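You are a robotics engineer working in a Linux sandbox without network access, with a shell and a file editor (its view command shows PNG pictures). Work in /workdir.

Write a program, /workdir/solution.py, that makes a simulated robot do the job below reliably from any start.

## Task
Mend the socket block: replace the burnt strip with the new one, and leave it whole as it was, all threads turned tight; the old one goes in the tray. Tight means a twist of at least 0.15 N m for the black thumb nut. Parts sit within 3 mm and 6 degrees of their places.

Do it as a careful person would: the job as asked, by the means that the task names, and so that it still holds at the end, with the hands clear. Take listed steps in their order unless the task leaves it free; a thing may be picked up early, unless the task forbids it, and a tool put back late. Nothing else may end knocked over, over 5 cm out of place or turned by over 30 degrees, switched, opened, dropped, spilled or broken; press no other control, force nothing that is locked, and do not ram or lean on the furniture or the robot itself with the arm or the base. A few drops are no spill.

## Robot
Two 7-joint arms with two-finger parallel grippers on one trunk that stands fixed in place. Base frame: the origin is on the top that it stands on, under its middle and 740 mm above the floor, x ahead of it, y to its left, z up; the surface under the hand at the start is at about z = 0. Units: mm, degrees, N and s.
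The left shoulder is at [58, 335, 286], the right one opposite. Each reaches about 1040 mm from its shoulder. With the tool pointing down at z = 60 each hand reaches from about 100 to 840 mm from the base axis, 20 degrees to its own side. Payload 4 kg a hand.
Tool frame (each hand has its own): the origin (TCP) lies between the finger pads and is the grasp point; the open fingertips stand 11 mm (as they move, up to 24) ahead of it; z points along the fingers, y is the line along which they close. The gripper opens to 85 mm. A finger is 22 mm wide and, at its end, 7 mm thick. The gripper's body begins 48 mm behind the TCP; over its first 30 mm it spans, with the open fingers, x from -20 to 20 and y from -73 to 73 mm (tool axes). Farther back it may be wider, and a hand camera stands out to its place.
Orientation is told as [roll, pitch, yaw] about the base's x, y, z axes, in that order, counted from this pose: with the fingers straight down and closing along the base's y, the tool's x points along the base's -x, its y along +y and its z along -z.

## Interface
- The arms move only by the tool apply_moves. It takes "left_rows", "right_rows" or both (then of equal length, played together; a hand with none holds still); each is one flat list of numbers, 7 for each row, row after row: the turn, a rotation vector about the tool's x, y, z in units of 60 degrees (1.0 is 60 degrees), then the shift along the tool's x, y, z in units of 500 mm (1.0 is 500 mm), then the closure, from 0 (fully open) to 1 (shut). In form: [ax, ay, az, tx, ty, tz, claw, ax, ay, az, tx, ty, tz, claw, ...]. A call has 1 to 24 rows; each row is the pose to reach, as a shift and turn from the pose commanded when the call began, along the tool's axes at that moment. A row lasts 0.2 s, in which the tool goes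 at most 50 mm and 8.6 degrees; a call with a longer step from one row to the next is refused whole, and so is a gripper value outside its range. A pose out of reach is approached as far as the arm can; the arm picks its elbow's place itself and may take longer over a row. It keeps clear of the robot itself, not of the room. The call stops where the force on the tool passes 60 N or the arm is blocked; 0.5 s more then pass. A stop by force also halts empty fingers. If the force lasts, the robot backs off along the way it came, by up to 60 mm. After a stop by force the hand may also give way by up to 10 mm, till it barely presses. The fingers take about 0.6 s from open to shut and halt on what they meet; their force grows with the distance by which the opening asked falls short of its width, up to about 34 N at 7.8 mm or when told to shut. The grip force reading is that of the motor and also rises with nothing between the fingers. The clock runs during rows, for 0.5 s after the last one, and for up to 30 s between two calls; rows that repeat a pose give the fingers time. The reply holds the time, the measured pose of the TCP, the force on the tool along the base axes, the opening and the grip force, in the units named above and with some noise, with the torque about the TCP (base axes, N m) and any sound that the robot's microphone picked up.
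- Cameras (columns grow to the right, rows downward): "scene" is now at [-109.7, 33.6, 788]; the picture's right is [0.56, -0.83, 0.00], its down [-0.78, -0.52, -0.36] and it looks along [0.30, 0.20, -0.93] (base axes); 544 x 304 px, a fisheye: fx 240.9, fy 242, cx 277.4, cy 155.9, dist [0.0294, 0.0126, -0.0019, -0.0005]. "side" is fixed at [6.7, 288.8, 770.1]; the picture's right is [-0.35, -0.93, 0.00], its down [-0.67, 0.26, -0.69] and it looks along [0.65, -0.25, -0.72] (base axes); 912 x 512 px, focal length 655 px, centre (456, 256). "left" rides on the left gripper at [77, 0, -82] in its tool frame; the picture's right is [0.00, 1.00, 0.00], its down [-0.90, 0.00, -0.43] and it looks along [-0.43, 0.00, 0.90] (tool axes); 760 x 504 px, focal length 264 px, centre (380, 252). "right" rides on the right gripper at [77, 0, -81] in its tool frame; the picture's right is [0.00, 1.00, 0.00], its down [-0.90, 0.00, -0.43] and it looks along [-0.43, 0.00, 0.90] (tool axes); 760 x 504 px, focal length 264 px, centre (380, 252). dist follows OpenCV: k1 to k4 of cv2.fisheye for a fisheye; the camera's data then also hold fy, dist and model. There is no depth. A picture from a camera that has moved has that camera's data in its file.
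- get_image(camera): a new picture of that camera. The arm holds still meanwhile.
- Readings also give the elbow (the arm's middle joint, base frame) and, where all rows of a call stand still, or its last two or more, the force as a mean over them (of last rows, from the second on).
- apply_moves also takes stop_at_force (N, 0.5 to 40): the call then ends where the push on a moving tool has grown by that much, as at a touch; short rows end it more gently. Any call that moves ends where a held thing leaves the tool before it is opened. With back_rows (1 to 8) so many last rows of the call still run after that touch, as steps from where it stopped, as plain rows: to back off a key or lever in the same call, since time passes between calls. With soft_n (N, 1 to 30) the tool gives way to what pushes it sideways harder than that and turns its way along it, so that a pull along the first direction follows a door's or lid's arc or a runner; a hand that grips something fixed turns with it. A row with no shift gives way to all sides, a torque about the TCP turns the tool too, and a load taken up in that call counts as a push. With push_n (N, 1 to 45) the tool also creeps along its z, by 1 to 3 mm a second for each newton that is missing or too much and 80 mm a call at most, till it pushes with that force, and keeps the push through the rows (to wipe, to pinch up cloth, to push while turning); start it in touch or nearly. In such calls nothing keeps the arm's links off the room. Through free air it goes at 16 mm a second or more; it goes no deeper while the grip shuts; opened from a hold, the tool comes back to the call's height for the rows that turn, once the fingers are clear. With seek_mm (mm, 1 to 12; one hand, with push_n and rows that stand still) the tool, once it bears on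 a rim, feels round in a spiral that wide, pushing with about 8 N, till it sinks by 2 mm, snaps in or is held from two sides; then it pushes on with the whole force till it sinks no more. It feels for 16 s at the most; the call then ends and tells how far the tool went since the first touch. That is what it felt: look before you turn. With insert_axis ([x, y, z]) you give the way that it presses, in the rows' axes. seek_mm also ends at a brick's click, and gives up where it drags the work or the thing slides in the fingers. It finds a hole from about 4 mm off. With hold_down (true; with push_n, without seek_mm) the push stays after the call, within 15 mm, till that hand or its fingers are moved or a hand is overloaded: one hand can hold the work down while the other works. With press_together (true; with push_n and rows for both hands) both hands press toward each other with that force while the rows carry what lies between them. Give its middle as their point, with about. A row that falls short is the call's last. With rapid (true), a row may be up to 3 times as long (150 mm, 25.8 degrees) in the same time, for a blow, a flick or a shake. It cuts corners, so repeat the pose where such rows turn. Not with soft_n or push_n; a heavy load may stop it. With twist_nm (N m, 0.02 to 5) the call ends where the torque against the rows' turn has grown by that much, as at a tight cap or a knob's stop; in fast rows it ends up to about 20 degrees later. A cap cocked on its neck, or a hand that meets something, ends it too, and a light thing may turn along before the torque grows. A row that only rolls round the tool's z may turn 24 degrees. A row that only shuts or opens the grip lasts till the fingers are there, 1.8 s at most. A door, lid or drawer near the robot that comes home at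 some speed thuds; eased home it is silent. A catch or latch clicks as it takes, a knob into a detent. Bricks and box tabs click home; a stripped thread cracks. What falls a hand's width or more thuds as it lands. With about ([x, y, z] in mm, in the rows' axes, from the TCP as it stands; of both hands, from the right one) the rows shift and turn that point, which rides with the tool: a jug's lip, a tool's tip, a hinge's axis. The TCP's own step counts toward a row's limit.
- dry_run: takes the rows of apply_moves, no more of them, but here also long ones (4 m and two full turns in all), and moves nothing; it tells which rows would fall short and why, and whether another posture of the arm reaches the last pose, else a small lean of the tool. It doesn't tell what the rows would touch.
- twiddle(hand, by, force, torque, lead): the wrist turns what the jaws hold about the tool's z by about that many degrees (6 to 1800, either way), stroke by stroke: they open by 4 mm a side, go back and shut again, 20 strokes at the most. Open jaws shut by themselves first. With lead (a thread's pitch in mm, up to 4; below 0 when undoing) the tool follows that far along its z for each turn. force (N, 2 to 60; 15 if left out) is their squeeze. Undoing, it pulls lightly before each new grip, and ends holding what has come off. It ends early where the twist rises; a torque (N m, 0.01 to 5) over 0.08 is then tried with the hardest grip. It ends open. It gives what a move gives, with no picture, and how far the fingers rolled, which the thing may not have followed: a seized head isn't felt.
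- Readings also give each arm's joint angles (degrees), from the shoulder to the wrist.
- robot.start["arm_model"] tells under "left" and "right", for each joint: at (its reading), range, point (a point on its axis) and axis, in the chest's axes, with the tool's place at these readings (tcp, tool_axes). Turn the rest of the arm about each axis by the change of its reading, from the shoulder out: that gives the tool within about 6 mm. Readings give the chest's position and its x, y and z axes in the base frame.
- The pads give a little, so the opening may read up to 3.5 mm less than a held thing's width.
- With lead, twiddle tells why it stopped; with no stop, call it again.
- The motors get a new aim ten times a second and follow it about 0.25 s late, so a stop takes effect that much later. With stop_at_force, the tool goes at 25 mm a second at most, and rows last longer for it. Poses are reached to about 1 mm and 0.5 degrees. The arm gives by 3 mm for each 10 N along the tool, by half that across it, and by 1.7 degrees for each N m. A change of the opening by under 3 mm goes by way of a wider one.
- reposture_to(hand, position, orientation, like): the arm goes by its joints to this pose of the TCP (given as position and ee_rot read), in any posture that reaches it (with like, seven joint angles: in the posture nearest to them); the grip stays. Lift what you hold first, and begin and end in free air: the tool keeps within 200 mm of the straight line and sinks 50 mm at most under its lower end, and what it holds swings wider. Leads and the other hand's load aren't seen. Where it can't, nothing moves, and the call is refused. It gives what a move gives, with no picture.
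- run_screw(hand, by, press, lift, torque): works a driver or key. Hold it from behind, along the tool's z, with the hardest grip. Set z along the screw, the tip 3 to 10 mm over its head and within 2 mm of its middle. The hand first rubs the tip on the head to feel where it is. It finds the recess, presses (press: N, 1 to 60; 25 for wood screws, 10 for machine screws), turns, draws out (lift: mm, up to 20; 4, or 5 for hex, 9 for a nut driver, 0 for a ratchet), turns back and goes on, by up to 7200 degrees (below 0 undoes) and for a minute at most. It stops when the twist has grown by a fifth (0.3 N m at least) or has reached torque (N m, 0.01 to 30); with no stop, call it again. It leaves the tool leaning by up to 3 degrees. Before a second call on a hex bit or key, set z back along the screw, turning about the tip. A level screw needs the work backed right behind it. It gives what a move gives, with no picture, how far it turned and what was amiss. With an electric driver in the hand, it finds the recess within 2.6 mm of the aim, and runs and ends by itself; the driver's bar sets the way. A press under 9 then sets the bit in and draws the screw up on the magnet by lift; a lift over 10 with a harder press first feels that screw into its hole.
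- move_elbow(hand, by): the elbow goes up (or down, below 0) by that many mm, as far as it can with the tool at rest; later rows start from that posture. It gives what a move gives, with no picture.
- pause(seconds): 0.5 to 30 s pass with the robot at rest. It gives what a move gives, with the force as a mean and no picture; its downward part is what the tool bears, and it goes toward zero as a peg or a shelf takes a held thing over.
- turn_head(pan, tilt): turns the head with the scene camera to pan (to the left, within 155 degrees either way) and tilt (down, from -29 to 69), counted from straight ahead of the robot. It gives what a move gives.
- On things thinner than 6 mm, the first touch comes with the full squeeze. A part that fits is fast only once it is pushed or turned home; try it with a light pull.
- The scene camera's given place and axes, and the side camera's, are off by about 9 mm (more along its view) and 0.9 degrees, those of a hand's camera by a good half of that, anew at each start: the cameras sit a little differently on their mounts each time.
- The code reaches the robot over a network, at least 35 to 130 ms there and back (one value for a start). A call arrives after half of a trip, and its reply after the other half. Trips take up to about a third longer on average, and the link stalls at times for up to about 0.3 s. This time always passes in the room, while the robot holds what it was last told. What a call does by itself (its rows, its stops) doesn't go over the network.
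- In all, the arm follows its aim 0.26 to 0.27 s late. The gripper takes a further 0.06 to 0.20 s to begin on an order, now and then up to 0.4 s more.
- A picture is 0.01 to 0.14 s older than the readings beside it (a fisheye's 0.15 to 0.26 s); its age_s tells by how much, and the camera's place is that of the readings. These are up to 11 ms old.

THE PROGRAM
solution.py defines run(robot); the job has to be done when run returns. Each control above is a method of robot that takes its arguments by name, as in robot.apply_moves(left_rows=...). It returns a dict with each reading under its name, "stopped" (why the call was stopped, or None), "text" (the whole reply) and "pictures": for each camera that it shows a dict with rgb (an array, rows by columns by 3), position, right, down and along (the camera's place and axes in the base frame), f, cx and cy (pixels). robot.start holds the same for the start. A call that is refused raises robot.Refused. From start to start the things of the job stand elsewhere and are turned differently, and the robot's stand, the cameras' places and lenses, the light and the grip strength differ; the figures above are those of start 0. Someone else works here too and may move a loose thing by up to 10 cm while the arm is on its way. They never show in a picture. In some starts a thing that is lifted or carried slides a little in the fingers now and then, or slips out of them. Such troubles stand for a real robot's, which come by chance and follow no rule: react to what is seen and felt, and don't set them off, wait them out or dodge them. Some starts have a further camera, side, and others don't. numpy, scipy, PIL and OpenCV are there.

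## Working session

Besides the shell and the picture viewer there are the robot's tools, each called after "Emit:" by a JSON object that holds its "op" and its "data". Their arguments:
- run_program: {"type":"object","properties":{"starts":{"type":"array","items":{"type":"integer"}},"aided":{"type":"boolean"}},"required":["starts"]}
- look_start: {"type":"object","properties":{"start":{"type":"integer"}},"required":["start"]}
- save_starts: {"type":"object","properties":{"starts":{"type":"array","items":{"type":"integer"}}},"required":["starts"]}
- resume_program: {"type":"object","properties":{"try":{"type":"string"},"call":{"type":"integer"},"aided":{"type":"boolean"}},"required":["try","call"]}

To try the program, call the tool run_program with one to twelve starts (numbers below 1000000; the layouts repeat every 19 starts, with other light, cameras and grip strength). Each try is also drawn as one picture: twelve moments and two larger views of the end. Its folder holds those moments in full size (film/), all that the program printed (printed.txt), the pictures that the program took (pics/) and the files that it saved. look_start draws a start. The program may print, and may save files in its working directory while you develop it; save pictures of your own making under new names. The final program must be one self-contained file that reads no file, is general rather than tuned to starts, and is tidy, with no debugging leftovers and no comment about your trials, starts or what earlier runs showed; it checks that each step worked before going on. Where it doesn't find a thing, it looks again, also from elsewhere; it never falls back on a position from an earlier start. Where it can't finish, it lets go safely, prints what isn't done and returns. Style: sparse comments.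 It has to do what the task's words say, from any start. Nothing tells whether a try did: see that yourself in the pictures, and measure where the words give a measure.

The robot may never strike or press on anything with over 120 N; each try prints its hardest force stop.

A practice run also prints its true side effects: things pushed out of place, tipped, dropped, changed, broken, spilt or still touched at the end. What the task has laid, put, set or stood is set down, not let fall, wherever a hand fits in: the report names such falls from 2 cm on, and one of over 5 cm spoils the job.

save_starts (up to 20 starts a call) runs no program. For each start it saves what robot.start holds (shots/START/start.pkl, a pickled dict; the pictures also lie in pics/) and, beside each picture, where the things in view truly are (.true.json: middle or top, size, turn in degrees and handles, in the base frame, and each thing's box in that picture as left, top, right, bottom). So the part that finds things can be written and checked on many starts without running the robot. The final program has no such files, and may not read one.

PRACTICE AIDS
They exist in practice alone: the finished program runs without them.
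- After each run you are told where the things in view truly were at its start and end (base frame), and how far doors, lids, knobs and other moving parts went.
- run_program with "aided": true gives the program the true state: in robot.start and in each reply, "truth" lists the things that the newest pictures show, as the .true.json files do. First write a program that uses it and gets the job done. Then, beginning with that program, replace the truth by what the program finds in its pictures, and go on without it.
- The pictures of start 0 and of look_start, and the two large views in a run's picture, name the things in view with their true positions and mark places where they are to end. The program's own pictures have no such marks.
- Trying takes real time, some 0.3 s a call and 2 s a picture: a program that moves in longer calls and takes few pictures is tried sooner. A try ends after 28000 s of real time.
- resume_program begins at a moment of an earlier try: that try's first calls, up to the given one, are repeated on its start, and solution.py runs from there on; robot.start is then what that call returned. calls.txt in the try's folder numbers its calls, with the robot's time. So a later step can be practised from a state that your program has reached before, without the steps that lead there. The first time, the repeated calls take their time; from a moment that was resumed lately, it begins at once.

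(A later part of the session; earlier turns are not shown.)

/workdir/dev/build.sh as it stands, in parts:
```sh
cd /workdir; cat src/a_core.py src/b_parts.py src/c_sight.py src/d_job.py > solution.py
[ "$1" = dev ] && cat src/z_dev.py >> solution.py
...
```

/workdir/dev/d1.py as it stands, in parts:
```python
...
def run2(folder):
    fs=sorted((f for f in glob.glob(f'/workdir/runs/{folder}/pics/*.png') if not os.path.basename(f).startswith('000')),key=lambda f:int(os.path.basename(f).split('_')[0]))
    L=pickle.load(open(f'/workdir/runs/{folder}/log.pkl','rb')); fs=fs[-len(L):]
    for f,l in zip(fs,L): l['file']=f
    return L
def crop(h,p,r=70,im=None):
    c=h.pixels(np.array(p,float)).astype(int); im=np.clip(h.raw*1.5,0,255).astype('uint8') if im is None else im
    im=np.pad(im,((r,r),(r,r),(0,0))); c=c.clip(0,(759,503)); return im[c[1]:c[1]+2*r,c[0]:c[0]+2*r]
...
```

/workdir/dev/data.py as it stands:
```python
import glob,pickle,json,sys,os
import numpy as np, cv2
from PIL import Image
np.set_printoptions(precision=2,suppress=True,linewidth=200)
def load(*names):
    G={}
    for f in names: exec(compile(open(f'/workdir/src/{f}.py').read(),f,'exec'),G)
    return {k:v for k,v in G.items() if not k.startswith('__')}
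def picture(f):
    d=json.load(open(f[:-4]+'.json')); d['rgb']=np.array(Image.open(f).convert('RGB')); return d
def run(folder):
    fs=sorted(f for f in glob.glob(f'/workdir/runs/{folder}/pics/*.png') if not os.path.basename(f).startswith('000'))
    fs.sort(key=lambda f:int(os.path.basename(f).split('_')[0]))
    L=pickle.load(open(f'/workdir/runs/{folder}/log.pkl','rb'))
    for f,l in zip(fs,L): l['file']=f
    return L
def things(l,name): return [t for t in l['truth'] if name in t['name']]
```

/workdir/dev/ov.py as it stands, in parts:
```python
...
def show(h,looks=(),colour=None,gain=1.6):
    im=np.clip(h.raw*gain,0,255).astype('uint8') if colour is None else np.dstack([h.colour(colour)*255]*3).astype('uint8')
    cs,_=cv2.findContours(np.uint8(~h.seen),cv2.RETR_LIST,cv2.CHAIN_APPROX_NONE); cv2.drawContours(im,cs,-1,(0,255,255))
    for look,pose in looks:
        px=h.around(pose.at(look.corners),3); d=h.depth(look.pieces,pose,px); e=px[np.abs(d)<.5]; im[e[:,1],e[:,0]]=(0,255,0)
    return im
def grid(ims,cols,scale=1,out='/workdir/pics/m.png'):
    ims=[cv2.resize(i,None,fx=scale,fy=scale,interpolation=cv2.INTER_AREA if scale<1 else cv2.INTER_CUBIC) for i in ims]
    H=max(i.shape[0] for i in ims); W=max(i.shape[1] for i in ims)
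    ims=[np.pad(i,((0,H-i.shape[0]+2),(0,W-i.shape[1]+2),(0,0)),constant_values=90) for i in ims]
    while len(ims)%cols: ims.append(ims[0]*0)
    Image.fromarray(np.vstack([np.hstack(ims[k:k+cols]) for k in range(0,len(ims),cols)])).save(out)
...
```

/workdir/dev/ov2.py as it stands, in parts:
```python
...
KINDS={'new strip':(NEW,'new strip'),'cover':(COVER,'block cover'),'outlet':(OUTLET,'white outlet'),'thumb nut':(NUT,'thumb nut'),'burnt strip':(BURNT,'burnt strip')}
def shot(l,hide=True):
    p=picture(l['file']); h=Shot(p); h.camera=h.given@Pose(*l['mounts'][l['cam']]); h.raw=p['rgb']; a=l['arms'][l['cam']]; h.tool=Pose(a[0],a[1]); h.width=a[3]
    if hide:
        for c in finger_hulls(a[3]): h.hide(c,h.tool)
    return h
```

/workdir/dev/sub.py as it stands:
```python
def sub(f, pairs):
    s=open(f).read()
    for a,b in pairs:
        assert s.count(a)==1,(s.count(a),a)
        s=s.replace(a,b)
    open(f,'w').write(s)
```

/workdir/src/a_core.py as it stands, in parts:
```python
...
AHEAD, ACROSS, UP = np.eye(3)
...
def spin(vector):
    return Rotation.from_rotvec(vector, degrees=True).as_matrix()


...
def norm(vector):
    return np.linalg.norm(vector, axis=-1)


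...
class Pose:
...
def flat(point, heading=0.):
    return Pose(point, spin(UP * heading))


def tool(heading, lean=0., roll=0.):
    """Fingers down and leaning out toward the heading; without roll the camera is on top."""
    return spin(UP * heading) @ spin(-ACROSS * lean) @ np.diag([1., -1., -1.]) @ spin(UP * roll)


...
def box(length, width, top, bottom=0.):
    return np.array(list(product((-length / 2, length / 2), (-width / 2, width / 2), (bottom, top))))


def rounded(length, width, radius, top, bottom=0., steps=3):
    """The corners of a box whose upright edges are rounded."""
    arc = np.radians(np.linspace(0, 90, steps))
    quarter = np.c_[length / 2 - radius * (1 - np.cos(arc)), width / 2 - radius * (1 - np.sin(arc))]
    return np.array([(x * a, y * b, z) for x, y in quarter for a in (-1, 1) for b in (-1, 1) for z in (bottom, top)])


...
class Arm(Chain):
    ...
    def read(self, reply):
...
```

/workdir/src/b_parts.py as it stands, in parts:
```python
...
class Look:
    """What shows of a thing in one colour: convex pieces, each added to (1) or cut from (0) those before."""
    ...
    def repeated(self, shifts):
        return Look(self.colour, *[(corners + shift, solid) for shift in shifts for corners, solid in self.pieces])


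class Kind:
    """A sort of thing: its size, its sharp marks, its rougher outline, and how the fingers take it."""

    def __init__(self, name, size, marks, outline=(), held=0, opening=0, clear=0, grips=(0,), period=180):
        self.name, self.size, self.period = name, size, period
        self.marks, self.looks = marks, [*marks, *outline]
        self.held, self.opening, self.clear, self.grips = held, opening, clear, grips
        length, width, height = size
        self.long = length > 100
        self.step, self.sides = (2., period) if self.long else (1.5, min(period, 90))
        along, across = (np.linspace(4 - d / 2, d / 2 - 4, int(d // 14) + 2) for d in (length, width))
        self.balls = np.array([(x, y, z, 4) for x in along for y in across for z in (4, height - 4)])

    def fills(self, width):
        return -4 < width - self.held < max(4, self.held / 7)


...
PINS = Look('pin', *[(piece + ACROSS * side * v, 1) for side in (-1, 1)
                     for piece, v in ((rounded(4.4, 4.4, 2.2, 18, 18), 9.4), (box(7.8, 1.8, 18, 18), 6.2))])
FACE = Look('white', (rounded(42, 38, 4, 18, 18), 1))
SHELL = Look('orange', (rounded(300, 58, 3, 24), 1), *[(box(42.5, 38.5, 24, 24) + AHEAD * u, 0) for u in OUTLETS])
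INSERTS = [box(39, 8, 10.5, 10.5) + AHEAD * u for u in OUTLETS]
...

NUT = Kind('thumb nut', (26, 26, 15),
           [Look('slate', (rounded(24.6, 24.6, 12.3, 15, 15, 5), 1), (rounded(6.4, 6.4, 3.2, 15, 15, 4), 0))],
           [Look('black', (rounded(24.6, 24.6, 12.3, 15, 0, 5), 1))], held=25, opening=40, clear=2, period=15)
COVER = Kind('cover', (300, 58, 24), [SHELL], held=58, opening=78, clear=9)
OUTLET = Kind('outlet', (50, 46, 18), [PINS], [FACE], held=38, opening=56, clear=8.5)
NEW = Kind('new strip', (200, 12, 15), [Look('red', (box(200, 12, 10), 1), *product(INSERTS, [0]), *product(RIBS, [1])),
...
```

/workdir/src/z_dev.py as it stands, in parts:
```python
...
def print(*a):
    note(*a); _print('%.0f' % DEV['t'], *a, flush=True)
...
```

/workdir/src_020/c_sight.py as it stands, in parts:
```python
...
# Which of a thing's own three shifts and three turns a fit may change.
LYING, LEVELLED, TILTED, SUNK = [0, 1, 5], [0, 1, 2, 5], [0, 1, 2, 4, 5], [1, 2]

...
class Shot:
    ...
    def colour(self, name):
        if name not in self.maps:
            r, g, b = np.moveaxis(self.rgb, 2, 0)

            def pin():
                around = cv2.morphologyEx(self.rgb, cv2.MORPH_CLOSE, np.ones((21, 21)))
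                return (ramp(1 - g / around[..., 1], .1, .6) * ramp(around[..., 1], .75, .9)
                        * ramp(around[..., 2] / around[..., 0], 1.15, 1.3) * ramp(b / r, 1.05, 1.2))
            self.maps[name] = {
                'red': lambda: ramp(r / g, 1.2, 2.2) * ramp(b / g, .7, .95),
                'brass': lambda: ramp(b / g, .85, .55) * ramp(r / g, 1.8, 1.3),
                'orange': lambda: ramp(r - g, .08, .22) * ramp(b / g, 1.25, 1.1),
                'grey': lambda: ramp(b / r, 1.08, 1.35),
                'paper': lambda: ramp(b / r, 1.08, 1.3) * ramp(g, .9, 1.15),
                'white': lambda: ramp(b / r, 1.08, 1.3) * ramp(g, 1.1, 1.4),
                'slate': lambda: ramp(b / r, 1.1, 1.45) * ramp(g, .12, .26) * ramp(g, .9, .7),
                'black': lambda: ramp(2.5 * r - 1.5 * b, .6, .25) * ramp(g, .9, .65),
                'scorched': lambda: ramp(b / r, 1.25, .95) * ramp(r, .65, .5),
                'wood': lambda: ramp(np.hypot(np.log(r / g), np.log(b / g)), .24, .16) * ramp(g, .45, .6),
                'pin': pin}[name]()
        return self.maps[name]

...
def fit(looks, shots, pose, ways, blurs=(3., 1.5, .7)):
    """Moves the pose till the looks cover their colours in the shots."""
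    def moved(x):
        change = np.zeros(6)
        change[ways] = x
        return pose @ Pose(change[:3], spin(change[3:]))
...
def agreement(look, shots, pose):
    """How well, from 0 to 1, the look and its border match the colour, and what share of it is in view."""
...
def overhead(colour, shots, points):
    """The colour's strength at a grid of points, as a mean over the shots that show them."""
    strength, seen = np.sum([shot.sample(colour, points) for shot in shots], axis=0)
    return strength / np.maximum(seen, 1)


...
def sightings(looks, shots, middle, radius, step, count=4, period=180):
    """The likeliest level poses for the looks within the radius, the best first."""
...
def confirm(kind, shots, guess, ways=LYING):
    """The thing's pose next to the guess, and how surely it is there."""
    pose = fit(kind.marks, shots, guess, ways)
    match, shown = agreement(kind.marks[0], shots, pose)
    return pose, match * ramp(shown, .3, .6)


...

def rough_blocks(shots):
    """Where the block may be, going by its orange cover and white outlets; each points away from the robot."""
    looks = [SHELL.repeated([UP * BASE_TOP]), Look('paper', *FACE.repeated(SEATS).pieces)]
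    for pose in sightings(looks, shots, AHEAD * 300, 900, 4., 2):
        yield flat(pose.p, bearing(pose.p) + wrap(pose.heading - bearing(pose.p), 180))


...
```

```bash
cd /workdir; cat dev/d1.py dev/ov2.py | head -70; grep -E "DROPPED|Setback|STUCK|back at" runs/022_start28/printed.txt | head -12; grep "^##" runs/022_start28/trace.txt | awk '$2>1735' | cut -c1-190 | head -50
```

```text
from ov2 import *
def run2(folder):
    fs=sorted((f for f in glob.glob(f'/workdir/runs/{folder}/pics/*.png') if not os.path.basename(f).startswith('000')),key=lambda f:int(os.path.basename(f).split('_')[0]))
    L=pickle.load(open(f'/workdir/runs/{folder}/log.pkl','rb')); fs=fs[-len(L):]
    for f,l in zip(fs,L): l['file']=f
    return L
def crop(h,p,r=70,im=None):
    c=h.pixels(np.array(p,float)).astype(int); im=np.clip(h.raw*1.5,0,255).astype('uint8') if im is None else im
    im=np.pad(im,((r,r),(r,r),(0,0))); c=c.clip(0,(759,503)); return im[c[1]:c[1]+2*r,c[0]:c[0]+2*r]
if __name__=='__main__':
    L=run2('021_start28'); ims=[]
    for i,p in ((7,(720,169,15)),(9,(720,169,15)),(17,(588,195,9)),(19,(588,195,9)),(22,(793,238,8)),(24,(793,238,8)),(27,(808,208,8)),(29,(808,208,8))): ims.append(crop(shot(L[i]),p,60))
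    for i in (42,44): ims.append(cv2.resize(crop(shot(L[i]),(660,296,12),200),(120,120),interpolation=cv2.INTER_AREA))
    grid(ims,5,2.2)
from data import *
globals().update(load('a_core','b_parts','c_sight'))
from ov import show,grid
KINDS={'new strip':(NEW,'new strip'),'cover':(COVER,'block cover'),'outlet':(OUTLET,'white outlet'),'thumb nut':(NUT,'thumb nut'),'burnt strip':(BURNT,'burnt strip')}
def shot(l,hide=True):
    p=picture(l['file']); h=Shot(p); h.camera=h.given@Pose(*l['mounts'][l['cam']]); h.raw=p['rgb']; a=l['arms'][l['cam']]; h.tool=Pose(a[0],a[1]); h.width=a[3]
    if hide:
        for c in finger_hulls(a[3]): h.hide(c,h.tool)
    return h
691 DROPPED outlet (np.float64(70.0), 59, 18, 0) at [70. 59. 19.] yaw -180 tilt 0 pic 2
718 Setback: the outlet had to be moved first.
728    back at [ 69. 129.   9.] yaw -180 tilt 0 err [0.6 0.7 0. ] yaw -0.2 truetilt 0
752 DROPPED outlet (np.float64(0.0), 90, 18, 0) at [ 2. 97. 15.] yaw -180 tilt 15 pic 10
776    back at [ -1. 132.   9.] yaw -180 tilt 0 err [0.2 0.1 0. ] yaw 0.3 truetilt 0
802 DROPPED outlet (np.float64(-70.0), 76, 18, 0) at [-68.  80.  15.] yaw 178 tilt 14 pic 17
818 Setback: the outlet is no longer where it was.
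856 Setback: the outlet had to be moved first.
865    back at [-201.  131.    9.] yaw -180 tilt 0 err [0.4 0.5 0. ] yaw -0.0 truetilt 0
890 DROPPED outlet (np.float64(70.0), 105, 18, 0) at [ 70. 110.   9.] yaw -179 tilt 0 pic 28
916    back at [ 69. 130.   9.] yaw -180 tilt 0 err [0.4 0.6 0. ] yaw -0.3 truetilt 0
940 DROPPED outlet (np.float64(0.0), 60, 18, 35) at [-0. 60. 19.] yaw -145 tilt 0 pic 35
## 1736   located thumb nut [129.8 119.9   0. ] -61.10 tilt 0.0 err [ 1.3 -0.1 -0.5] yaw 3.7 truetilt 0
## 1758 DROPPED thumb nut (np.float64(131.0), 66, 18, 0) at [131.  83.  12.] yaw 171 tilt 90 pic 207
## 1758 ==== back thumb nut cpu 118
## 1762   study thumb nut False [130.5  66.1  10. ] -60.40 tilt 0.0 
## 1770   study thumb nut False [-115.7  127.7   13.6] 34.40 tilt 0.0 
## 1794   study thumb nut False [525.2 172.5  49.1] 86.20 tilt 0.0 
## 1806   study thumb nut True [-75.5 -20.4  10. ] 56.90 tilt 0.0 err [  56.1 -151.3    9.5] yaw 3.6 truetilt 0
## 1806   located thumb nut [-75.5 -20.4  10. ] 56.90 tilt 0.0 err [  56.1 -151.3    9.5] yaw 3.6 truetilt 0
## 1806 Setback: the hand can not get at the thumb nut.
## 1811   located thumb nut [-76.4 -20.6  10. ] 56.60 tilt 0.0 err [  55.2 -151.5    9.5] yaw 3.3 truetilt 0
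## 1811 Setback: the hand can not get at the thumb nut.
## 1814   located thumb nut [-76.6 -20.1  10. ] 53.00 tilt 0.0 err [  54.9 -151.     9.5] yaw -0.3 truetilt 0
## 1814 Setback: the hand can not get at the thumb nut.
## 1815    STUCK
## 1817   located thumb nut [-130.6  130.7    0. ] -135.90 tilt 0.0 err [ 1.  -0.2 -0.5] yaw 5.9 truetilt 0
## 1837 DROPPED thumb nut (np.float64(-131.0), 80, 18, 0) at [-132.   79.    8.] yaw -86 tilt 0 pic 223
## 1837 ==== back thumb nut cpu 123
## 1841   study thumb nut True [-131.8   79.4    0. ] -136.20 tilt 0.0 err [ 0.5  0.5 -0.5] yaw -5.4 truetilt 0
## 1841   located thumb nut [-131.8   79.4    0. ] -136.20 tilt 0.0 err [ 0.5  0.5 -0.5] yaw -5.4 truetilt 0
## 1856 Setback: the fingers met something on their way down.
## 1873   study thumb nut True [-131.8   79.4    0. ] -138.00 tilt 0.0 err [ 0.5  0.5 -0.5] yaw -7.2 truetilt 0
## 1873   located thumb nut [-131.8   79.4    0. ] -138.00 tilt 0.0 err [ 0.5  0.5 -0.5] yaw -7.2 truetilt 0
## 1873 Setback: the hand can not get at the thumb nut.
## 1878   located thumb nut [-132.1   79.4    0. ] -137.10 tilt 0.0 err [ 0.2  0.5 -0.5] yaw -6.4 truetilt 0
## 1892 Setback: the fingers met something on their way down.
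## 1895    STUCK
```

```bash
cd /workdir/dev; cat > /tmp/v.py <<'EOF'
import sys; sys.path.insert(0,'/workdir/dev')
from d1 import *
L=run2('022_start28'); ims=[]
def at(i,u,v,z,r=70):
    B=flat(*L[i]['block']); return cv2.resize(crop(shot(L[i]),B.at((u,v,z)),r),(140,140),interpolation=cv2.INTER_CUBIC)
for i,p in ((44,(-89,72,21)),(88,(69,20,31)),(165,(0,23,30)),(208,(131,83,12)),(224,(-132,79,8)),(225,(-132,79,8)),(226,(-132,79,8)),(11,(2,97,15))): ims.append(at(i,*p))
grid(ims,4,2.2)
print([ (t['name'],t['centre'],t['size']) for t in L[224]['truth'] if 'board' in t['name'] or 'base' in t['name']], L[224]['block'])
EOF
python3 /tmp/v.py
```

```text
[('grey socket block base', [632.0, 74.0, 32.0], [350.0, 101.0, 45.0]), ('plywood repair board', [657.0, -7.0, 8.0], [820.0, 280.0, 16.0])] (array([656.95,  70.5 ,   0.04]), np.float64(-0.26203249098254844))
```

View /workdir/pics/m.png

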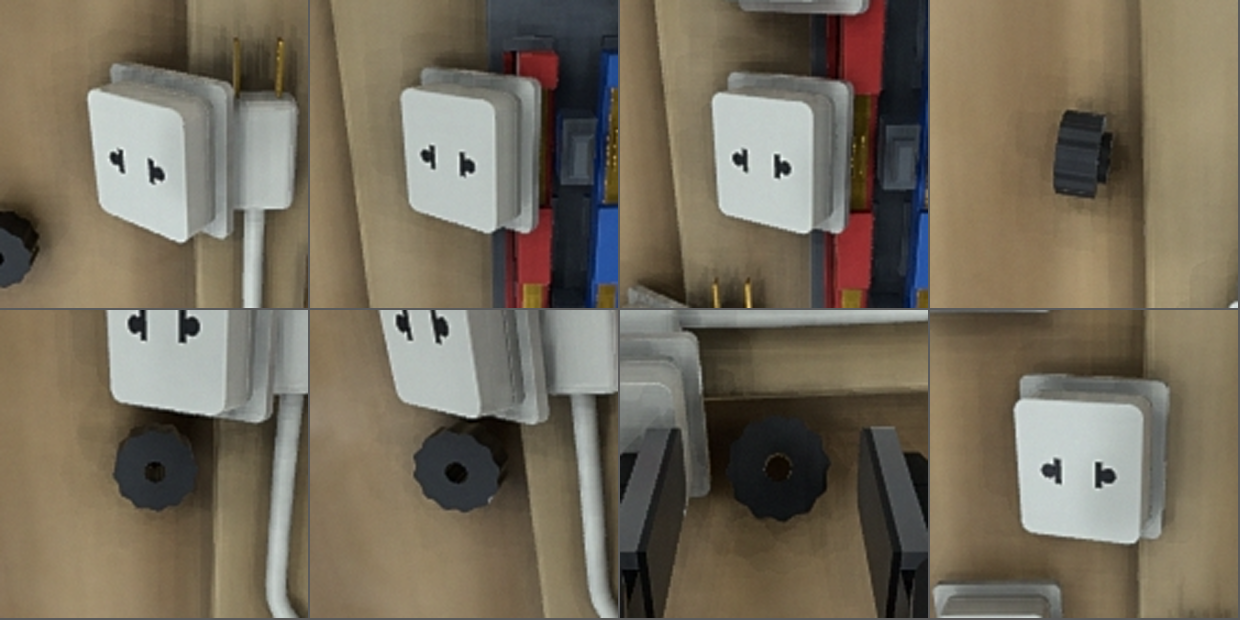

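```bash
cd /workdir; cat > /tmp/v.py <<'EOF'
import pickle
L=pickle.load(open('runs/022_start28/log.pkl','rb')); last=None
for i,l in enumerate(L):
    c=[t['centre'] for t in l['truth'] if 'board' in t['name']]
    if c and c[0]!=last: last=c[0]; print(i,l['n'],l['tag'],c[0])
EOF
python3 /tmp/v.py
```

```text
0 5 view look_at locate slip series [656.0, 10.0, 8.0]
17 135 view slip series [657.0, -7.0, 8.0]
```

```bash
cd /workdir; awk '$1>=118 && $1<=135' runs/022_start28/trace.txt | grep -v "^   \|^##" | cut -c1-200; grep -n "^12[0-9] \|^13[0-5] " runs/022_start28/trace.txt | head -0; python3 - <<'EOF'
import pickle
L=pickle.load(open('/workdir/runs/022_start28/log.pkl','rb'))
for i in range(8,19): print(i,L[i]['n'],[t['centre'] for t in L[i]['truth'] if 'board' in t['name'] or 'base' in t['name']])
EOF
```

```text
118 784.8 l descend<reach_for<take  p[587.2, 200.6, 32.0] w56.2 g0 f[-0.1, 0.4, -0.7] tq[-0.02, -0.02, 0.02]  
119 785.9 l grip<close_on<take  p[587.3, 200.7, 32.3] w38.1 g44 f[-0.05, 0.02, 0.15] tq[-0.01, -0.01, 0.0]  
120 787.2 l drop<slip<series  p[587.1, 199.6, 49.7] w38.1 g44 f[0.3, -0.4, -0.3] tq[-0.01, -0.01, -0.03]  
121 788.4 l drop<slip<series  p[589.0, 148.9, 50.3] w38.1 g44 f[-0.5, 4.5, -1.3] tq[0.17, -0.02, -0.04]  
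122 789.2 l settle<drop<slip  p[589.2, 149.0, 50.4] w38.1 g44 f[0.1, 7.2, 0.0] tq[0.21, 0.02, 0.01]  
123 789.9 l settle<drop<slip  p[589.1, 148.9, 50.4] w38.1 g44 f[-0.1, 9.0, 0.2] tq[0.26, -0.02, -0.02]  
124 790.7 l settle<drop<slip  p[588.9, 147.6, 50.4] w38.1 g45 f[0.6, 8.6, 0.4] tq[0.3, -0.01, -0.03]  
125 791.5 l settle<drop<slip  p[588.8, 146.1, 50.0] w38.1 g44 f[1.8, 8.8, 0.9] tq[0.24, -0.08, 0.02]  
126 793.4 l drop<slip<series  p[588.9, 146.4, 49.9] w45.6 g0 f[-0.06, 0.15, 0.26] tq[0.04, 0.0, 0.01]  
127 794.4 l grip<let_go<recover  p[588.9, 146.4, 49.9] w55.6 g0 f[-0.11, 0.03, 0.32] tq[-0.02, 0.0, 0.01]  
128 795.6 l back_off<let_go<recover  p[587.3, 140.2, 92.7] w55.6 g0 f[0.1, 0.5, -0.6] tq[0.03, -0.04, -0.01]  
129 796.5 l grip<recover<slip  p[587.5, 140.0, 92.7] w65.7 g0 f[0.19, 0.01, -0.18] tq[-0.01, -0.02, 0.01]  
130 797.7 l back_off<recover<slip  p[585.8, 139.8, 140.5] w65.7 g0 f[0.0, 0.1, -0.2] tq[0.0, -0.02, 0.04]  
131 798.5 r travel<rest<recover  p[385.1, -261.2, 483.1] w19.9 g0 f[-0.17, -0.08, 0.17] tq[-0.03, 0.03, -0.05]  
132 799.6 l grip<view<slip  p[585.8, 139.8, 140.0] w85.1 g0 f[-0.11, -0.04, 0.07] tq[-0.02, 0.0, 0.01]  
133 800.4 l travel<view<slip  p[607.9, 144.2, 146.2] w85.1 g0 f[-1.0, -0.9, 0.9] tq[0.0, -0.03, -0.03]  
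135 picture 17 ['view', 'slip', 'series']
8 61 [[631.0, 90.0, 32.0], [656.0, 10.0, 8.0]]
9 66 [[631.0, 90.0, 32.0], [656.0, 10.0, 8.0]]
10 83 [[631.0, 90.0, 32.0], [656.0, 10.0, 8.0]]
11 86 [[631.0, 90.0, 32.0], [656.0, 10.0, 8.0]]
12 89 [[631.0, 90.0, 32.0], [656.0, 10.0, 8.0]]
13 93 [[631.0, 90.0, 32.0], [656.0, 10.0, 8.0]]
14 108 [[631.0, 90.0, 32.0], [656.0, 10.0, 8.0]]
15 111 [[631.0, 90.0, 32.0], [656.0, 10.0, 8.0]]
16 116 [[631.0, 90.0, 32.0], [656.0, 10.0, 8.0]]
17 135 [[632.0, 74.0, 32.0], [657.0, -7.0, 8.0]]
18 138 [[632.0, 74.0, 32.0], [657.0, -7.0, 8.0]]
```

```bash
cd /workdir/dev; cat ov.py | head -30; grep -v "^ " ../runs/021_start28/printed.txt | cut -c1-120; cat > /tmp/v.py <<'EOF'
import sys; sys.path.insert(0,'/workdir/dev')
from d1 import *
L=run2('021_start28'); ims=[]
for i,p,r in ((17,(588,195,9),60),(18,(588,195,9),60),(19,(588,195,9),60),(7,(720,169,15),60),(22,(793,238,8),35),(23,(793,238,8),35),(24,(793,238,8),35),(21,(793,238,8),35),(27,(808,208,8),35),(28,(808,208,8),35),(29,(808,208,8),35),(26,(808,208,8),35)):
    h=shot(L[i]); im=np.clip(h.raw*(1.5 if r>40 else 3.),0,255).astype('uint8'); ims.append(cv2.resize(crop(h,p,r,im),(280,280),interpolation=cv2.INTER_CUBIC))
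grid(ims,4,1)
EOF
python3 /tmp/v.py
```

```text
from data import *
globals().update(load('a_core','b_parts','c_sight'))
MOUNT={'013_start19':Pose([0.53,4.1,.57],spin([.22,0,-.31])),'013_start30':Pose([.43,2.78,7.46],spin([-.42,.02,-.29]))}
def shot(s,l,hide=True):
    p=picture(l['file']); h=Shot(p); h.camera=h.given@MOUNT[s]; h.raw=p['rgb']; a=l['arms'][l['cam']]; h.tool=Pose(a[0],a[1]); h.width=a[3]
    if hide:
        for c in finger_hulls(a[3]): h.hide(c,h.tool)
    return h
def show(h,looks=(),colour=None,gain=1.6):
    im=np.clip(h.raw*gain,0,255).astype('uint8') if colour is None else np.dstack([h.colour(colour)*255]*3).astype('uint8')
    cs,_=cv2.findContours(np.uint8(~h.seen),cv2.RETR_LIST,cv2.CHAIN_APPROX_NONE); cv2.drawContours(im,cs,-1,(0,255,255))
    for look,pose in looks:
        px=h.around(pose.at(look.corners),3); d=h.depth(look.pieces,pose,px); e=px[np.abs(d)<.5]; im[e[:,1],e[:,0]]=(0,255,0)
    return im
def grid(ims,cols,scale=1,out='/workdir/pics/m.png'):
    ims=[cv2.resize(i,None,fx=scale,fy=scale,interpolation=cv2.INTER_AREA if scale<1 else cv2.INTER_CUBIC) for i in ims]
    H=max(i.shape[0] for i in ims); W=max(i.shape[1] for i in ims)
    ims=[np.pad(i,((0,H-i.shape[0]+2),(0,W-i.shape[1]+2),(0,0)),constant_values=90) for i in ims]
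    while len(ims)%cols: ims.append(ims[0]*0)
    Image.fromarray(np.vstack([np.hstack(ims[k:k+cols]) for k in range(0,len(ims),cols)])).save(out)
if __name__=='__main__':
    s='013_start19'; L=run(s); L2=run('013_start30')
    a,b,c,d=shot(s,L[33]),shot(s,L[52]),shot(s,L[40]),shot(s,L[61]); e=shot(s,L[65]); f=shot(s,L[1])
    grid([show(a),show(b),show(c),show(a,(),'red'),show(a,(),'orange'),show(a,(),'grey'),show(a,(),'black'),show(a,(),'burnt'),show(a,(),'pin'),show(d,(),'orange'),show(e,(),'black'),show(b,(),'pin'),show(f,(),'paper'),show(f,(),'wood'),show(c,(),'red')],3,.8)
704 outlet from 110 45 at [ 71. 110.   9.] yaw 177 tilt 0 pic 4
730 outlet from 95 45 at [64. 99. 15.] yaw -170 tilt 13 pic 9
759 outlet from 85 45 at [-4. 97. 15.] yaw -175 tilt 14 pic 14
784 outlet from 75 45 at [-68. 125.   9.] yaw -172 tilt 180 pic 19
810 thumb nut from 110 62 at [137. 168.   8.] yaw -119 tilt 0 pic 24
835 thumb nut from 100 62 at [152. 138.   8.] yaw 19 tilt 180 pic 29
862 thumb nut from 85 62 at [-108.  130.    8.] yaw 90 tilt 0 pic 34
888 thumb nut from 78 62 at [-131.   78.   18.] yaw 104 tilt 0 pic 39
888 cannot the hand can not get at the thumb nut
916 cover from 150 62 at [  2. 226.  12.] yaw -177 tilt 180 pic 44
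```

View /workdir/pics/m.png

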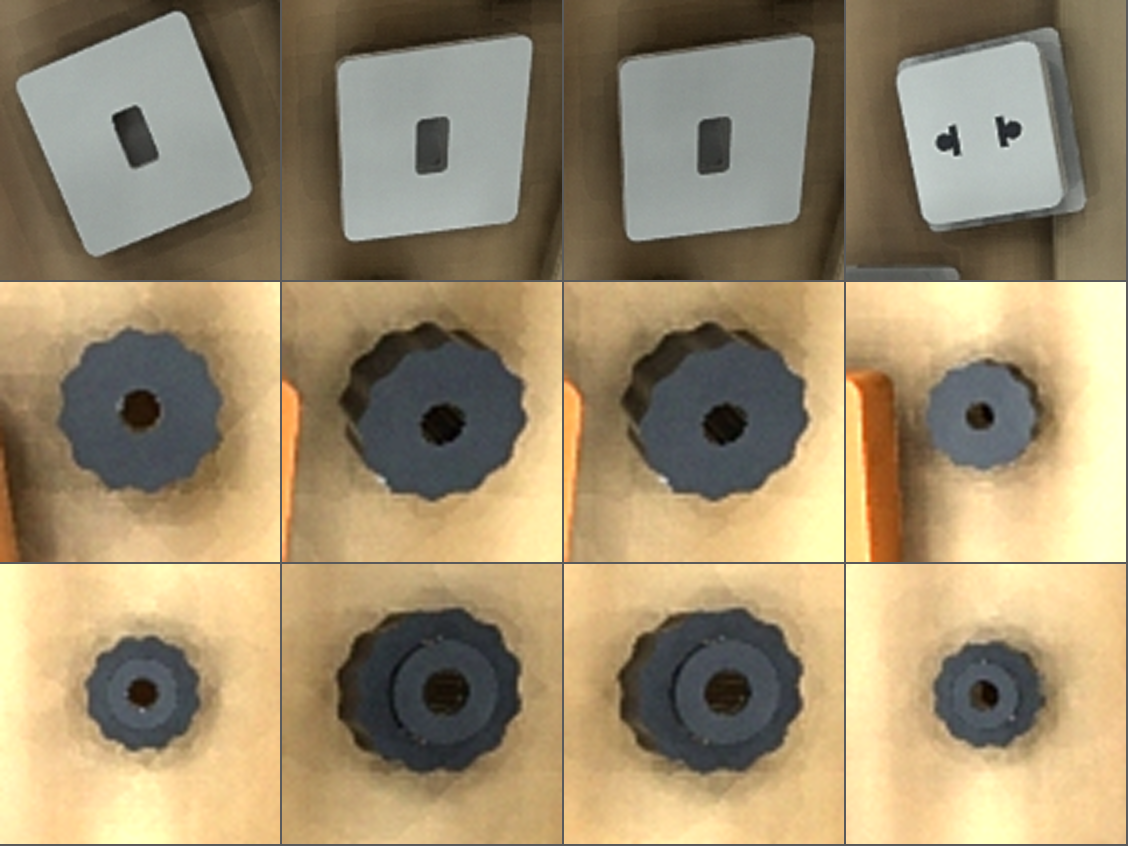

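```bash
cd /workdir; cp -r src src_022; cat > /tmp/p.py <<'EOF'
import sys; sys.path.insert(0,'dev')
from sub import sub
sub('src/b_parts.py',[
("""        return Look(self.colour, *[(corners + shift, solid) for shift in shifts for corners, solid in self.pieces])
""","""        return Look(self.colour, *[(corners + shift, solid) for shift in shifts for corners, solid in self.pieces])

    def placed(self, pose):
        return Look(self.colour, *[(pose.at(corners), solid) for corners, solid in self.pieces])
"""),
('''    """A sort of thing: its size, its sharp marks, its rougher outline, and how the fingers take it."""

    def __init__(self, name, size, marks, outline=(), held=0, opening=0, clear=0, grips=(0,), period=180):
        self.name, self.size, self.period = name, size, period
        self.marks, self.looks = marks, [*marks, *outline]
''','''    """A sort of thing: its size, sharp marks and rougher outline, how the fingers take it, and how it may tip over."""

    def __init__(self, name, size, marks, outline=(), held=0, opening=0, clear=0, grips=(0,), period=180, tipped=()):
        self.name, self.size, self.period = name, size, period
        self.marks, self.looks, self.tipped = marks, [*marks, *outline], tipped
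'''),
("""    def fills(self, width):""","""    def showing(self, pose):
        return min([(0 * UP, self.marks), *self.tipped], key=lambda lie: abs(norm(lie[0]) - pose.tilt))[1]

    def fills(self, width):"""),
("""SHELL = Look(""","""FLANK = Look('grey', (rounded(50, 46, 2, 4), 1), (rounded(42, 38, 4, 18), 1))
PLATE = Look('white', (rounded(50, 46, 2, 0), 1), (box(14, 8, 0), 0))
CROWN = Look('slate', (rounded(24.6, 24.6, 12.3, 15, 15, 5), 1), (rounded(6.4, 6.4, 3.2, 15, 15, 4), 0))
KNOB = Look('black', (rounded(24.6, 24.6, 12.3, 15, 3, 5), 1), (rounded(16, 16, 8, 3, 0, 4), 1))
SHELL = Look("""),
("""NUT = Kind('thumb nut', (26, 26, 15),
           [Look('slate', (rounded(24.6, 24.6, 12.3, 15, 15, 5), 1), (rounded(6.4, 6.4, 3.2, 15, 15, 4), 0))],
           [Look('black', (rounded(24.6, 24.6, 12.3, 15, 0, 5), 1))], held=25, opening=40, clear=2, period=15)
""","""NUT = Kind('thumb nut', (26, 26, 15), [CROWN], [KNOB], held=25, opening=40, clear=2, period=15,
           tipped=[(AHEAD * 25, [CROWN, KNOB]), (AHEAD * 90, [KNOB])])
"""),
("""held=38, opening=56, clear=8.5)""","""held=38, opening=56, clear=8.5,
              tipped=[(AHEAD * 30, [PINS, FACE]), (ACROSS * 30, [PINS, FACE]), (AHEAD * 106, [FLANK]),
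                      (ACROSS * 106, [FLANK]), (AHEAD * 180, [PLATE])])"""),
])
sub('src/c_sight.py',[
("LYING, LEVELLED, TILTED, SUNK = [0, 1, 5], [0, 1, 2, 5], [0, 1, 2, 4, 5], [1, 2]","LYING, LEVELLED, TILTED, FREE, SUNK = [0, 1, 5], [0, 1, 2, 5], [0, 1, 2, 4, 5], [0, 1, 2, 3, 4, 5], [1, 2]"),
("""                'pin': pin}""","""                'light': lambda: g, 'pin': pin}"""),
("""    pose = fit(kind.marks, shots, guess, ways)
    match, shown = agreement(kind.marks[0], shots, pose)
""","""    marks = kind.showing(guess)
    pose = fit(marks, shots, guess, ways)
    match, shown = agreement(marks[0], shots, pose)
"""),
("""def rough_blocks(shots):""","""def tipped_guesses(kind, shot, middle, radius):
    \"\"\"Poses in which such a thing may lie tipped over, going by one shot.\"\"\"
    for turn, marks in kind.tipped:
        lie = Pose(np.zeros(3), spin(turn))
        lie = lie.moved(UP * (4 - placed(lie, kind.balls)[:, 2].min()))
        for guess in sightings([look.placed(lie) for look in marks], [shot], middle, radius, kind.step, 2, 360):
            yield fit(marks, [shot], guess @ lie, FREE, (5., 2.5))


def collar_up(shots, nut):
    \"\"\"Whether what seems a nut's top is its underside, where the collar shades the ring around it.\"\"\"
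    ring = spin(np.outer(range(0, 360, 15), UP))[None, :, 0]
    inner, outer = (np.median(overhead('light', shots, nut.at(ring * radius + UP * 15))) for radius in (5.8, 9.6))
    return outer / inner


def rough_blocks(shots):"""),
])
EOF
python3 /tmp/p.py; cd dev; cat data.py | head -30; cat > /tmp/v.py <<'EOF'
import sys,time; sys.path.insert(0,'/workdir/dev')
from d1 import *
np.set_printoptions(precision=1,suppress=True)
cases=[('022_start28',OUTLET,(44,45)),('022_start28',OUTLET,(88,89)),('022_start28',OUTLET,(165,166)),('022_start28',OUTLET,(11,12)),('022_start28',OUTLET,(147,148)),('022_start28',NUT,(208,207)),('021_start28',OUTLET,(17,18)),('021_start28',OUTLET,(7,8)),('021_start28',NUT,(22,23)),('021_start28',NUT,(27,28))]
ims=[]
for run,kind,idx in cases:
    L=run2(run); shots=[shot(L[i]) for i in idx]; h=shots[0]
    ts=[t for t in L[idx[0]]['truth'] if KINDS[kind.name][1] in t['name']]
    axis=h.tool.at((77,0,-82))+h.tool.R@spin(-ACROSS*17)@UP*165
    t=min(ts,key=lambda t:norm(axis-t['centre'])); mid=np.array([*axis[:2],10]); t0=time.time()
    res=[confirm(kind,shots,g,FREE) for g in tipped_guesses(kind,h,mid,60)]
    res.sort(key=lambda r:-r[1]); print(run,kind.name,idx,'true tilt',t['tilt'],'%.0fs'%(time.time()-t0))
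    for p,s in res[:4]: print('    %.2f tilt %.0f err'%(s,p.tilt),p.at(UP*kind.size[2]/2)-t['centre'])
    if kind is NUT: print('   ratio',collar_up(shots,confirm(kind,shots,flat([*t['centre'][:2],0]),LEVELLED)[0]))
    p=res[0][0]; ims.append(crop(h,t['centre'],65,show(h,[(m,p) for m in kind.showing(p)])))
grid(ims,5,1.9)
EOF
export OPENBLAS_NUM_THREADS=1; python3 /tmp/v.py
```

```text
import glob,pickle,json,sys,os
import numpy as np, cv2
from PIL import Image
np.set_printoptions(precision=2,suppress=True,linewidth=200)
def load(*names):
    G={}
    for f in names: exec(compile(open(f'/workdir/src/{f}.py').read(),f,'exec'),G)
    return {k:v for k,v in G.items() if not k.startswith('__')}
def picture(f):
    d=json.load(open(f[:-4]+'.json')); d['rgb']=np.array(Image.open(f).convert('RGB')); return d
def run(folder):
    fs=sorted(f for f in glob.glob(f'/workdir/runs/{folder}/pics/*.png') if not os.path.basename(f).startswith('000'))
    fs.sort(key=lambda f:int(os.path.basename(f).split('_')[0]))
    L=pickle.load(open(f'/workdir/runs/{folder}/log.pkl','rb'))
    for f,l in zip(fs,L): l['file']=f
    return L
def things(l,name): return [t for t in l['truth'] if name in t['name']]
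022_start28 outlet (44, 45) true tilt 38 4s
    0.91 tilt 37 err [ 0.8 -0.4  1.3]
    0.87 tilt 127 err [  5.1 -10.8  17.3]
    0.86 tilt 163 err [ 6.1 -9.1 10.6]
    0.85 tilt 53 err [  8.1 -10.6  15.4]
022_start28 outlet (88, 89) true tilt 38 4s
    0.96 tilt 144 err [ 0.8 -1.5 -2.7]
    0.90 tilt 36 err [0.9 0.3 0.3]
    0.84 tilt 135 err [-1.  -0.4 -9.7]
    0.84 tilt 134 err [-0.9 -0.8 -8. ]
022_start28 outlet (165, 166) true tilt 33 4s
    0.97 tilt 148 err [ 0.2 -1.5 -2.9]
    0.92 tilt 32 err [0.4 0.5 0.4]
    0.92 tilt 37 err [69.7 -2.9  1.3]
    0.91 tilt 147 err [ -1.2   1.3 -10.5]
022_start28 outlet (11, 12) true tilt 15 4s
    0.96 tilt 148 err [-68.2  31.8  -5.2]
    0.96 tilt 148 err [-68.2  31.8  -5.2]
    0.95 tilt 113 err [-76.3  36.8 -10.8]
    0.95 tilt 134 err [ 2.4 -0.6 -1.7]
022_start28 outlet (147, 148) true tilt 21 5s
    0.97 tilt 146 err [ 3.6 -1.7  2.4]
    0.94 tilt 133 err [ 1.2  0.1 -3.6]
    0.94 tilt 20 err [ 0.5  0.7 -0.3]
    0.94 tilt 20 err [ 0.5  0.7 -0.3]
022_start28 thumb nut (208, 207) true tilt 90 2s
    0.98 tilt 93 err [ 1.  -0.9  2.6]
    0.95 tilt 83 err [1.2 0.4 1.7]
    0.92 tilt 42 err [-0.  -2.6 -7.6]
    0.59 tilt 24 err [  0.9 -57.7  87.8]
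   ratio 0.9479301
021_start28 outlet (17, 18) true tilt 180 4s
    0.99 tilt 180 err [0.2 0.6 0.1]
    0.99 tilt 180 err [0.2 0.6 0.1]
    0.95 tilt 14 err [ 63.3 -28.1   6.1]
    0.95 tilt 14 err [ 63.3 -28.1   6.1]
021_start28 outlet (7, 8) true tilt 13 3s
    0.96 tilt 119 err [-61.7  31.6  -6.6]
    0.95 tilt 13 err [1.2 0.5 0.7]
    0.95 tilt 13 err [1.2 0.5 0.7]
    0.95 tilt 13 err [1.2 0.5 0.7]
021_start28 thumb nut (22, 23) true tilt 0 2s
    0.99 tilt 3 err [ 0.6  0.  -0.8]
    0.99 tilt 3 err [ 0.6  0.  -0.9]
    0.99 tilt 2 err [ 0.8  0.3 -0.2]
    0.98 tilt 132 err [ 2.  -0.2  3.3]
   ratio 1.0132804
021_start28 thumb nut (27, 28) true tilt 180 1s
    0.98 tilt 129 err [2.2 0.3 1.3]
    0.98 tilt 131 err [-0.4  0.4  1.2]
    0.98 tilt 4 err [ 1.2 -0.3 -3.7]
    0.98 tilt 4 err [ 1.3 -0.4 -3.7]
   ratio 0.8289094
```

View /workdir/pics/m.png

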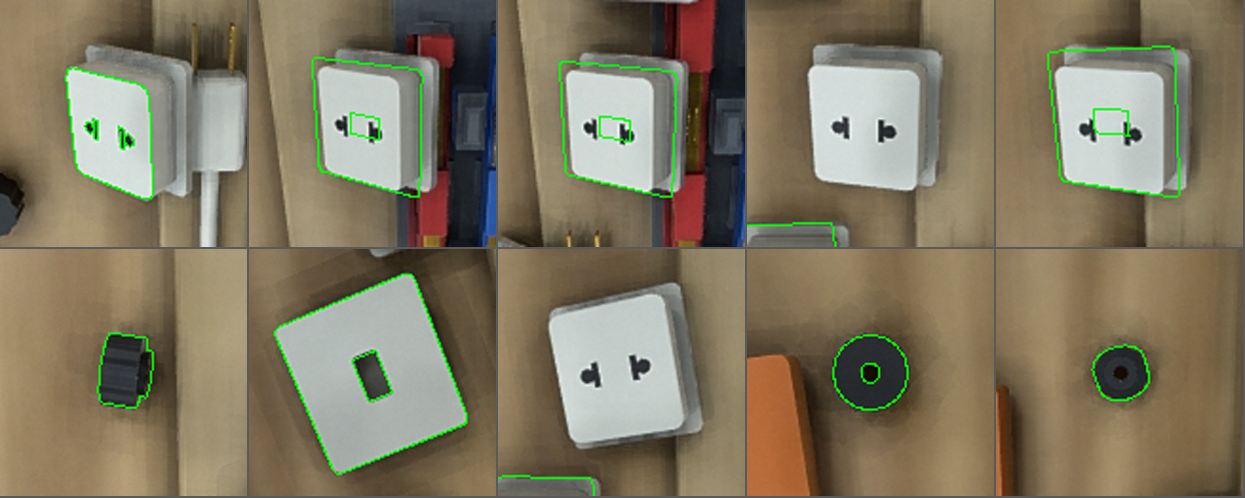

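```bash
cd /workdir; cat > /tmp/p.py <<'EOF'
import sys; sys.path.insert(0,'dev')
from sub import sub
sub('src/b_parts.py',[
("PLATE = Look('white', (rounded(50, 46, 2, 0), 1), (box(14, 8, 0), 0))\n","PLATE = Look('white', (rounded(50, 46, 2, 0), 1), (box(14, 8, 0), 0))\nSLOT = Look('pin', (box(14, 8, 0), 1))\n"),
("""(ACROSS * 30, [PINS, FACE]), (AHEAD * 106, [FLANK]),
                      (ACROSS * 106, [FLANK]), (AHEAD * 180, [PLATE])])""","""(ACROSS * 30, [PINS, FACE]), (AHEAD * 180, [SLOT, PLATE]),
                      (AHEAD * 106, [FLANK]), (ACROSS * 106, [FLANK])])"""),
("""    def showing(self, pose):""","""    def middle(self, pose):
        return pose.at(UP * self.size[2] / 2)

    def bottom(self, pose):
        return placed(pose, self.balls)[:, 2].min() - 4

    def showing(self, pose):"""),
])
s=open('src/c_sight.py').read()
a=s.index("def tipped_guesses("); b=s.index("def collar_up(")
s=s[:a]+'''def find_tipped(kind, shots, near, radius, others=()):
    """The pose of such a thing that has tipped over within the radius of the point; or None."""
    found = []
    for turn, marks in kind.tipped:
        lie = Pose(np.zeros(3), spin(turn))
        lie = lie.moved(-UP * kind.bottom(lie))
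        for guess in sightings([look.placed(lie) for look in marks], shots[:1], near, radius, kind.step, 3, 360):
            pose = fit(marks, shots, fit(marks, shots[:1], guess @ lie, FREE, (5., 2.5)), FREE)
            match, shown = agreement(marks[0], shots, pose)
            if DBG: print('      ', turn, '%.2f tilt %.0f bottom %.0f' % (match, pose.tilt, kind.bottom(pose)), kind.middle(pose))
            # A bare outline has to match much better than marks do, and counts for less.
            if (match > (.75 if marks[1:] else .94) and shown > .6 and abs(pose.tilt - norm(turn)) < 32
                    and -9 < kind.bottom(pose) < 45
                    and all(norm(kind.middle(pose) - kind.middle(other)) > 20 for other in others)):
                found.append((match + len(marks), pose))
    return max(found, key=lambda entry: entry[0])[1] if found else None


'''+s[b:]
open('src/c_sight.py','w').write(s)
EOF
python3 /tmp/p.py; cd dev; cat > /tmp/v.py <<'EOF'
import sys,time; sys.path.insert(0,'/workdir/dev')
from d1 import *
find_tipped.__globals__['DBG']='-v' in sys.argv
np.set_printoptions(precision=1,suppress=True)
cases=[('022_start28',OUTLET,(44,45)),('022_start28',OUTLET,(88,89)),('022_start28',OUTLET,(165,166)),('022_start28',OUTLET,(11,12)),('022_start28',OUTLET,(147,148)),('022_start28',NUT,(208,207)),('021_start28',OUTLET,(17,18)),('021_start28',OUTLET,(7,8)),('021_start28',NUT,(22,23)),('021_start28',NUT,(27,28))]
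ims=[]
for run,kind,idx in cases:
    L=run2(run); shots=[shot(L[i]) for i in idx]; h=shots[0]
    ts=[t for t in L[idx[0]]['truth'] if KINDS[kind.name][1] in t['name']]
    axis=h.tool.at((77,0,-82))+h.tool.R@spin(-ACROSS*17)@UP*165
    t=min(ts,key=lambda t:norm(axis-t['centre'])); mid=np.array([*axis[:2],10]); t0=time.time()
    others=[flat(np.array(o['centre'])-UP*8) for o in ts if o is not t]
    p=find_tipped(kind,shots,mid,60,others)
    print(run,kind.name,idx,'true tilt',t['tilt'],'%.0fs'%(time.time()-t0), p and ('tilt %.0f'%p.tilt, kind.middle(p)-t['centre']))
    q=find_tipped(kind,shots,mid,150,[flat(np.array(o['centre'])-UP*8) for o in ts]); 
    if q: print('   FALSE',q.tilt,kind.middle(q))
    ok=NUT if kind is OUTLET else OUTLET; q=find_tipped(ok,shots,mid,150,[flat(np.array(o['centre'])-UP*8) for o in L[idx[0]]['truth'] if KINDS[ok.name][1] in o['name']])
    if q: print('   FALSE',ok.name,q.tilt,ok.middle(q))
    if p: ims.append(crop(h,t['centre'],65,show(h,[(m,p) for m in kind.showing(p)])))
grid(ims,5,1.9)
EOF
export OPENBLAS_NUM_THREADS=1; python3 /tmp/v.py
```

```text
022_start28 outlet (44, 45) true tilt 38 5s ('tilt 37', array([ 0.8, -0.4,  1.3]))
022_start28 outlet (88, 89) true tilt 38 6s ('tilt 36', array([0.9, 0.3, 0.3]))
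022_start28 outlet (165, 166) true tilt 33 6s ('tilt 32', array([0.4, 0.5, 0.4]))
022_start28 outlet (11, 12) true tilt 15 5s ('tilt 15', array([1.1, 0.1, 0.2]))
022_start28 outlet (147, 148) true tilt 21 5s ('tilt 20', array([ 0.5,  0.7, -0.3]))
   FALSE thumb nut 36.85668879642231 [534.3  71.4  22.3]
022_start28 thumb nut (208, 207) true tilt 90 2s ('tilt 93', array([ 1. , -0.9,  2.6]))
021_start28 outlet (17, 18) true tilt 180 5s ('tilt 180', array([0.2, 0.6, 0.1]))
   FALSE thumb nut 8.732549772377784 [587.3  71.8  27. ]
021_start28 outlet (7, 8) true tilt 13 5s ('tilt 13', array([1.3, 0.5, 0.6]))
021_start28 thumb nut (22, 23) true tilt 0 2s ('tilt 1', array([ 0.8,  0.2, -0.2]))
021_start28 thumb nut (27, 28) true tilt 180 3s ('tilt 2', array([ 0.9, -0.1, -2.7]))
```

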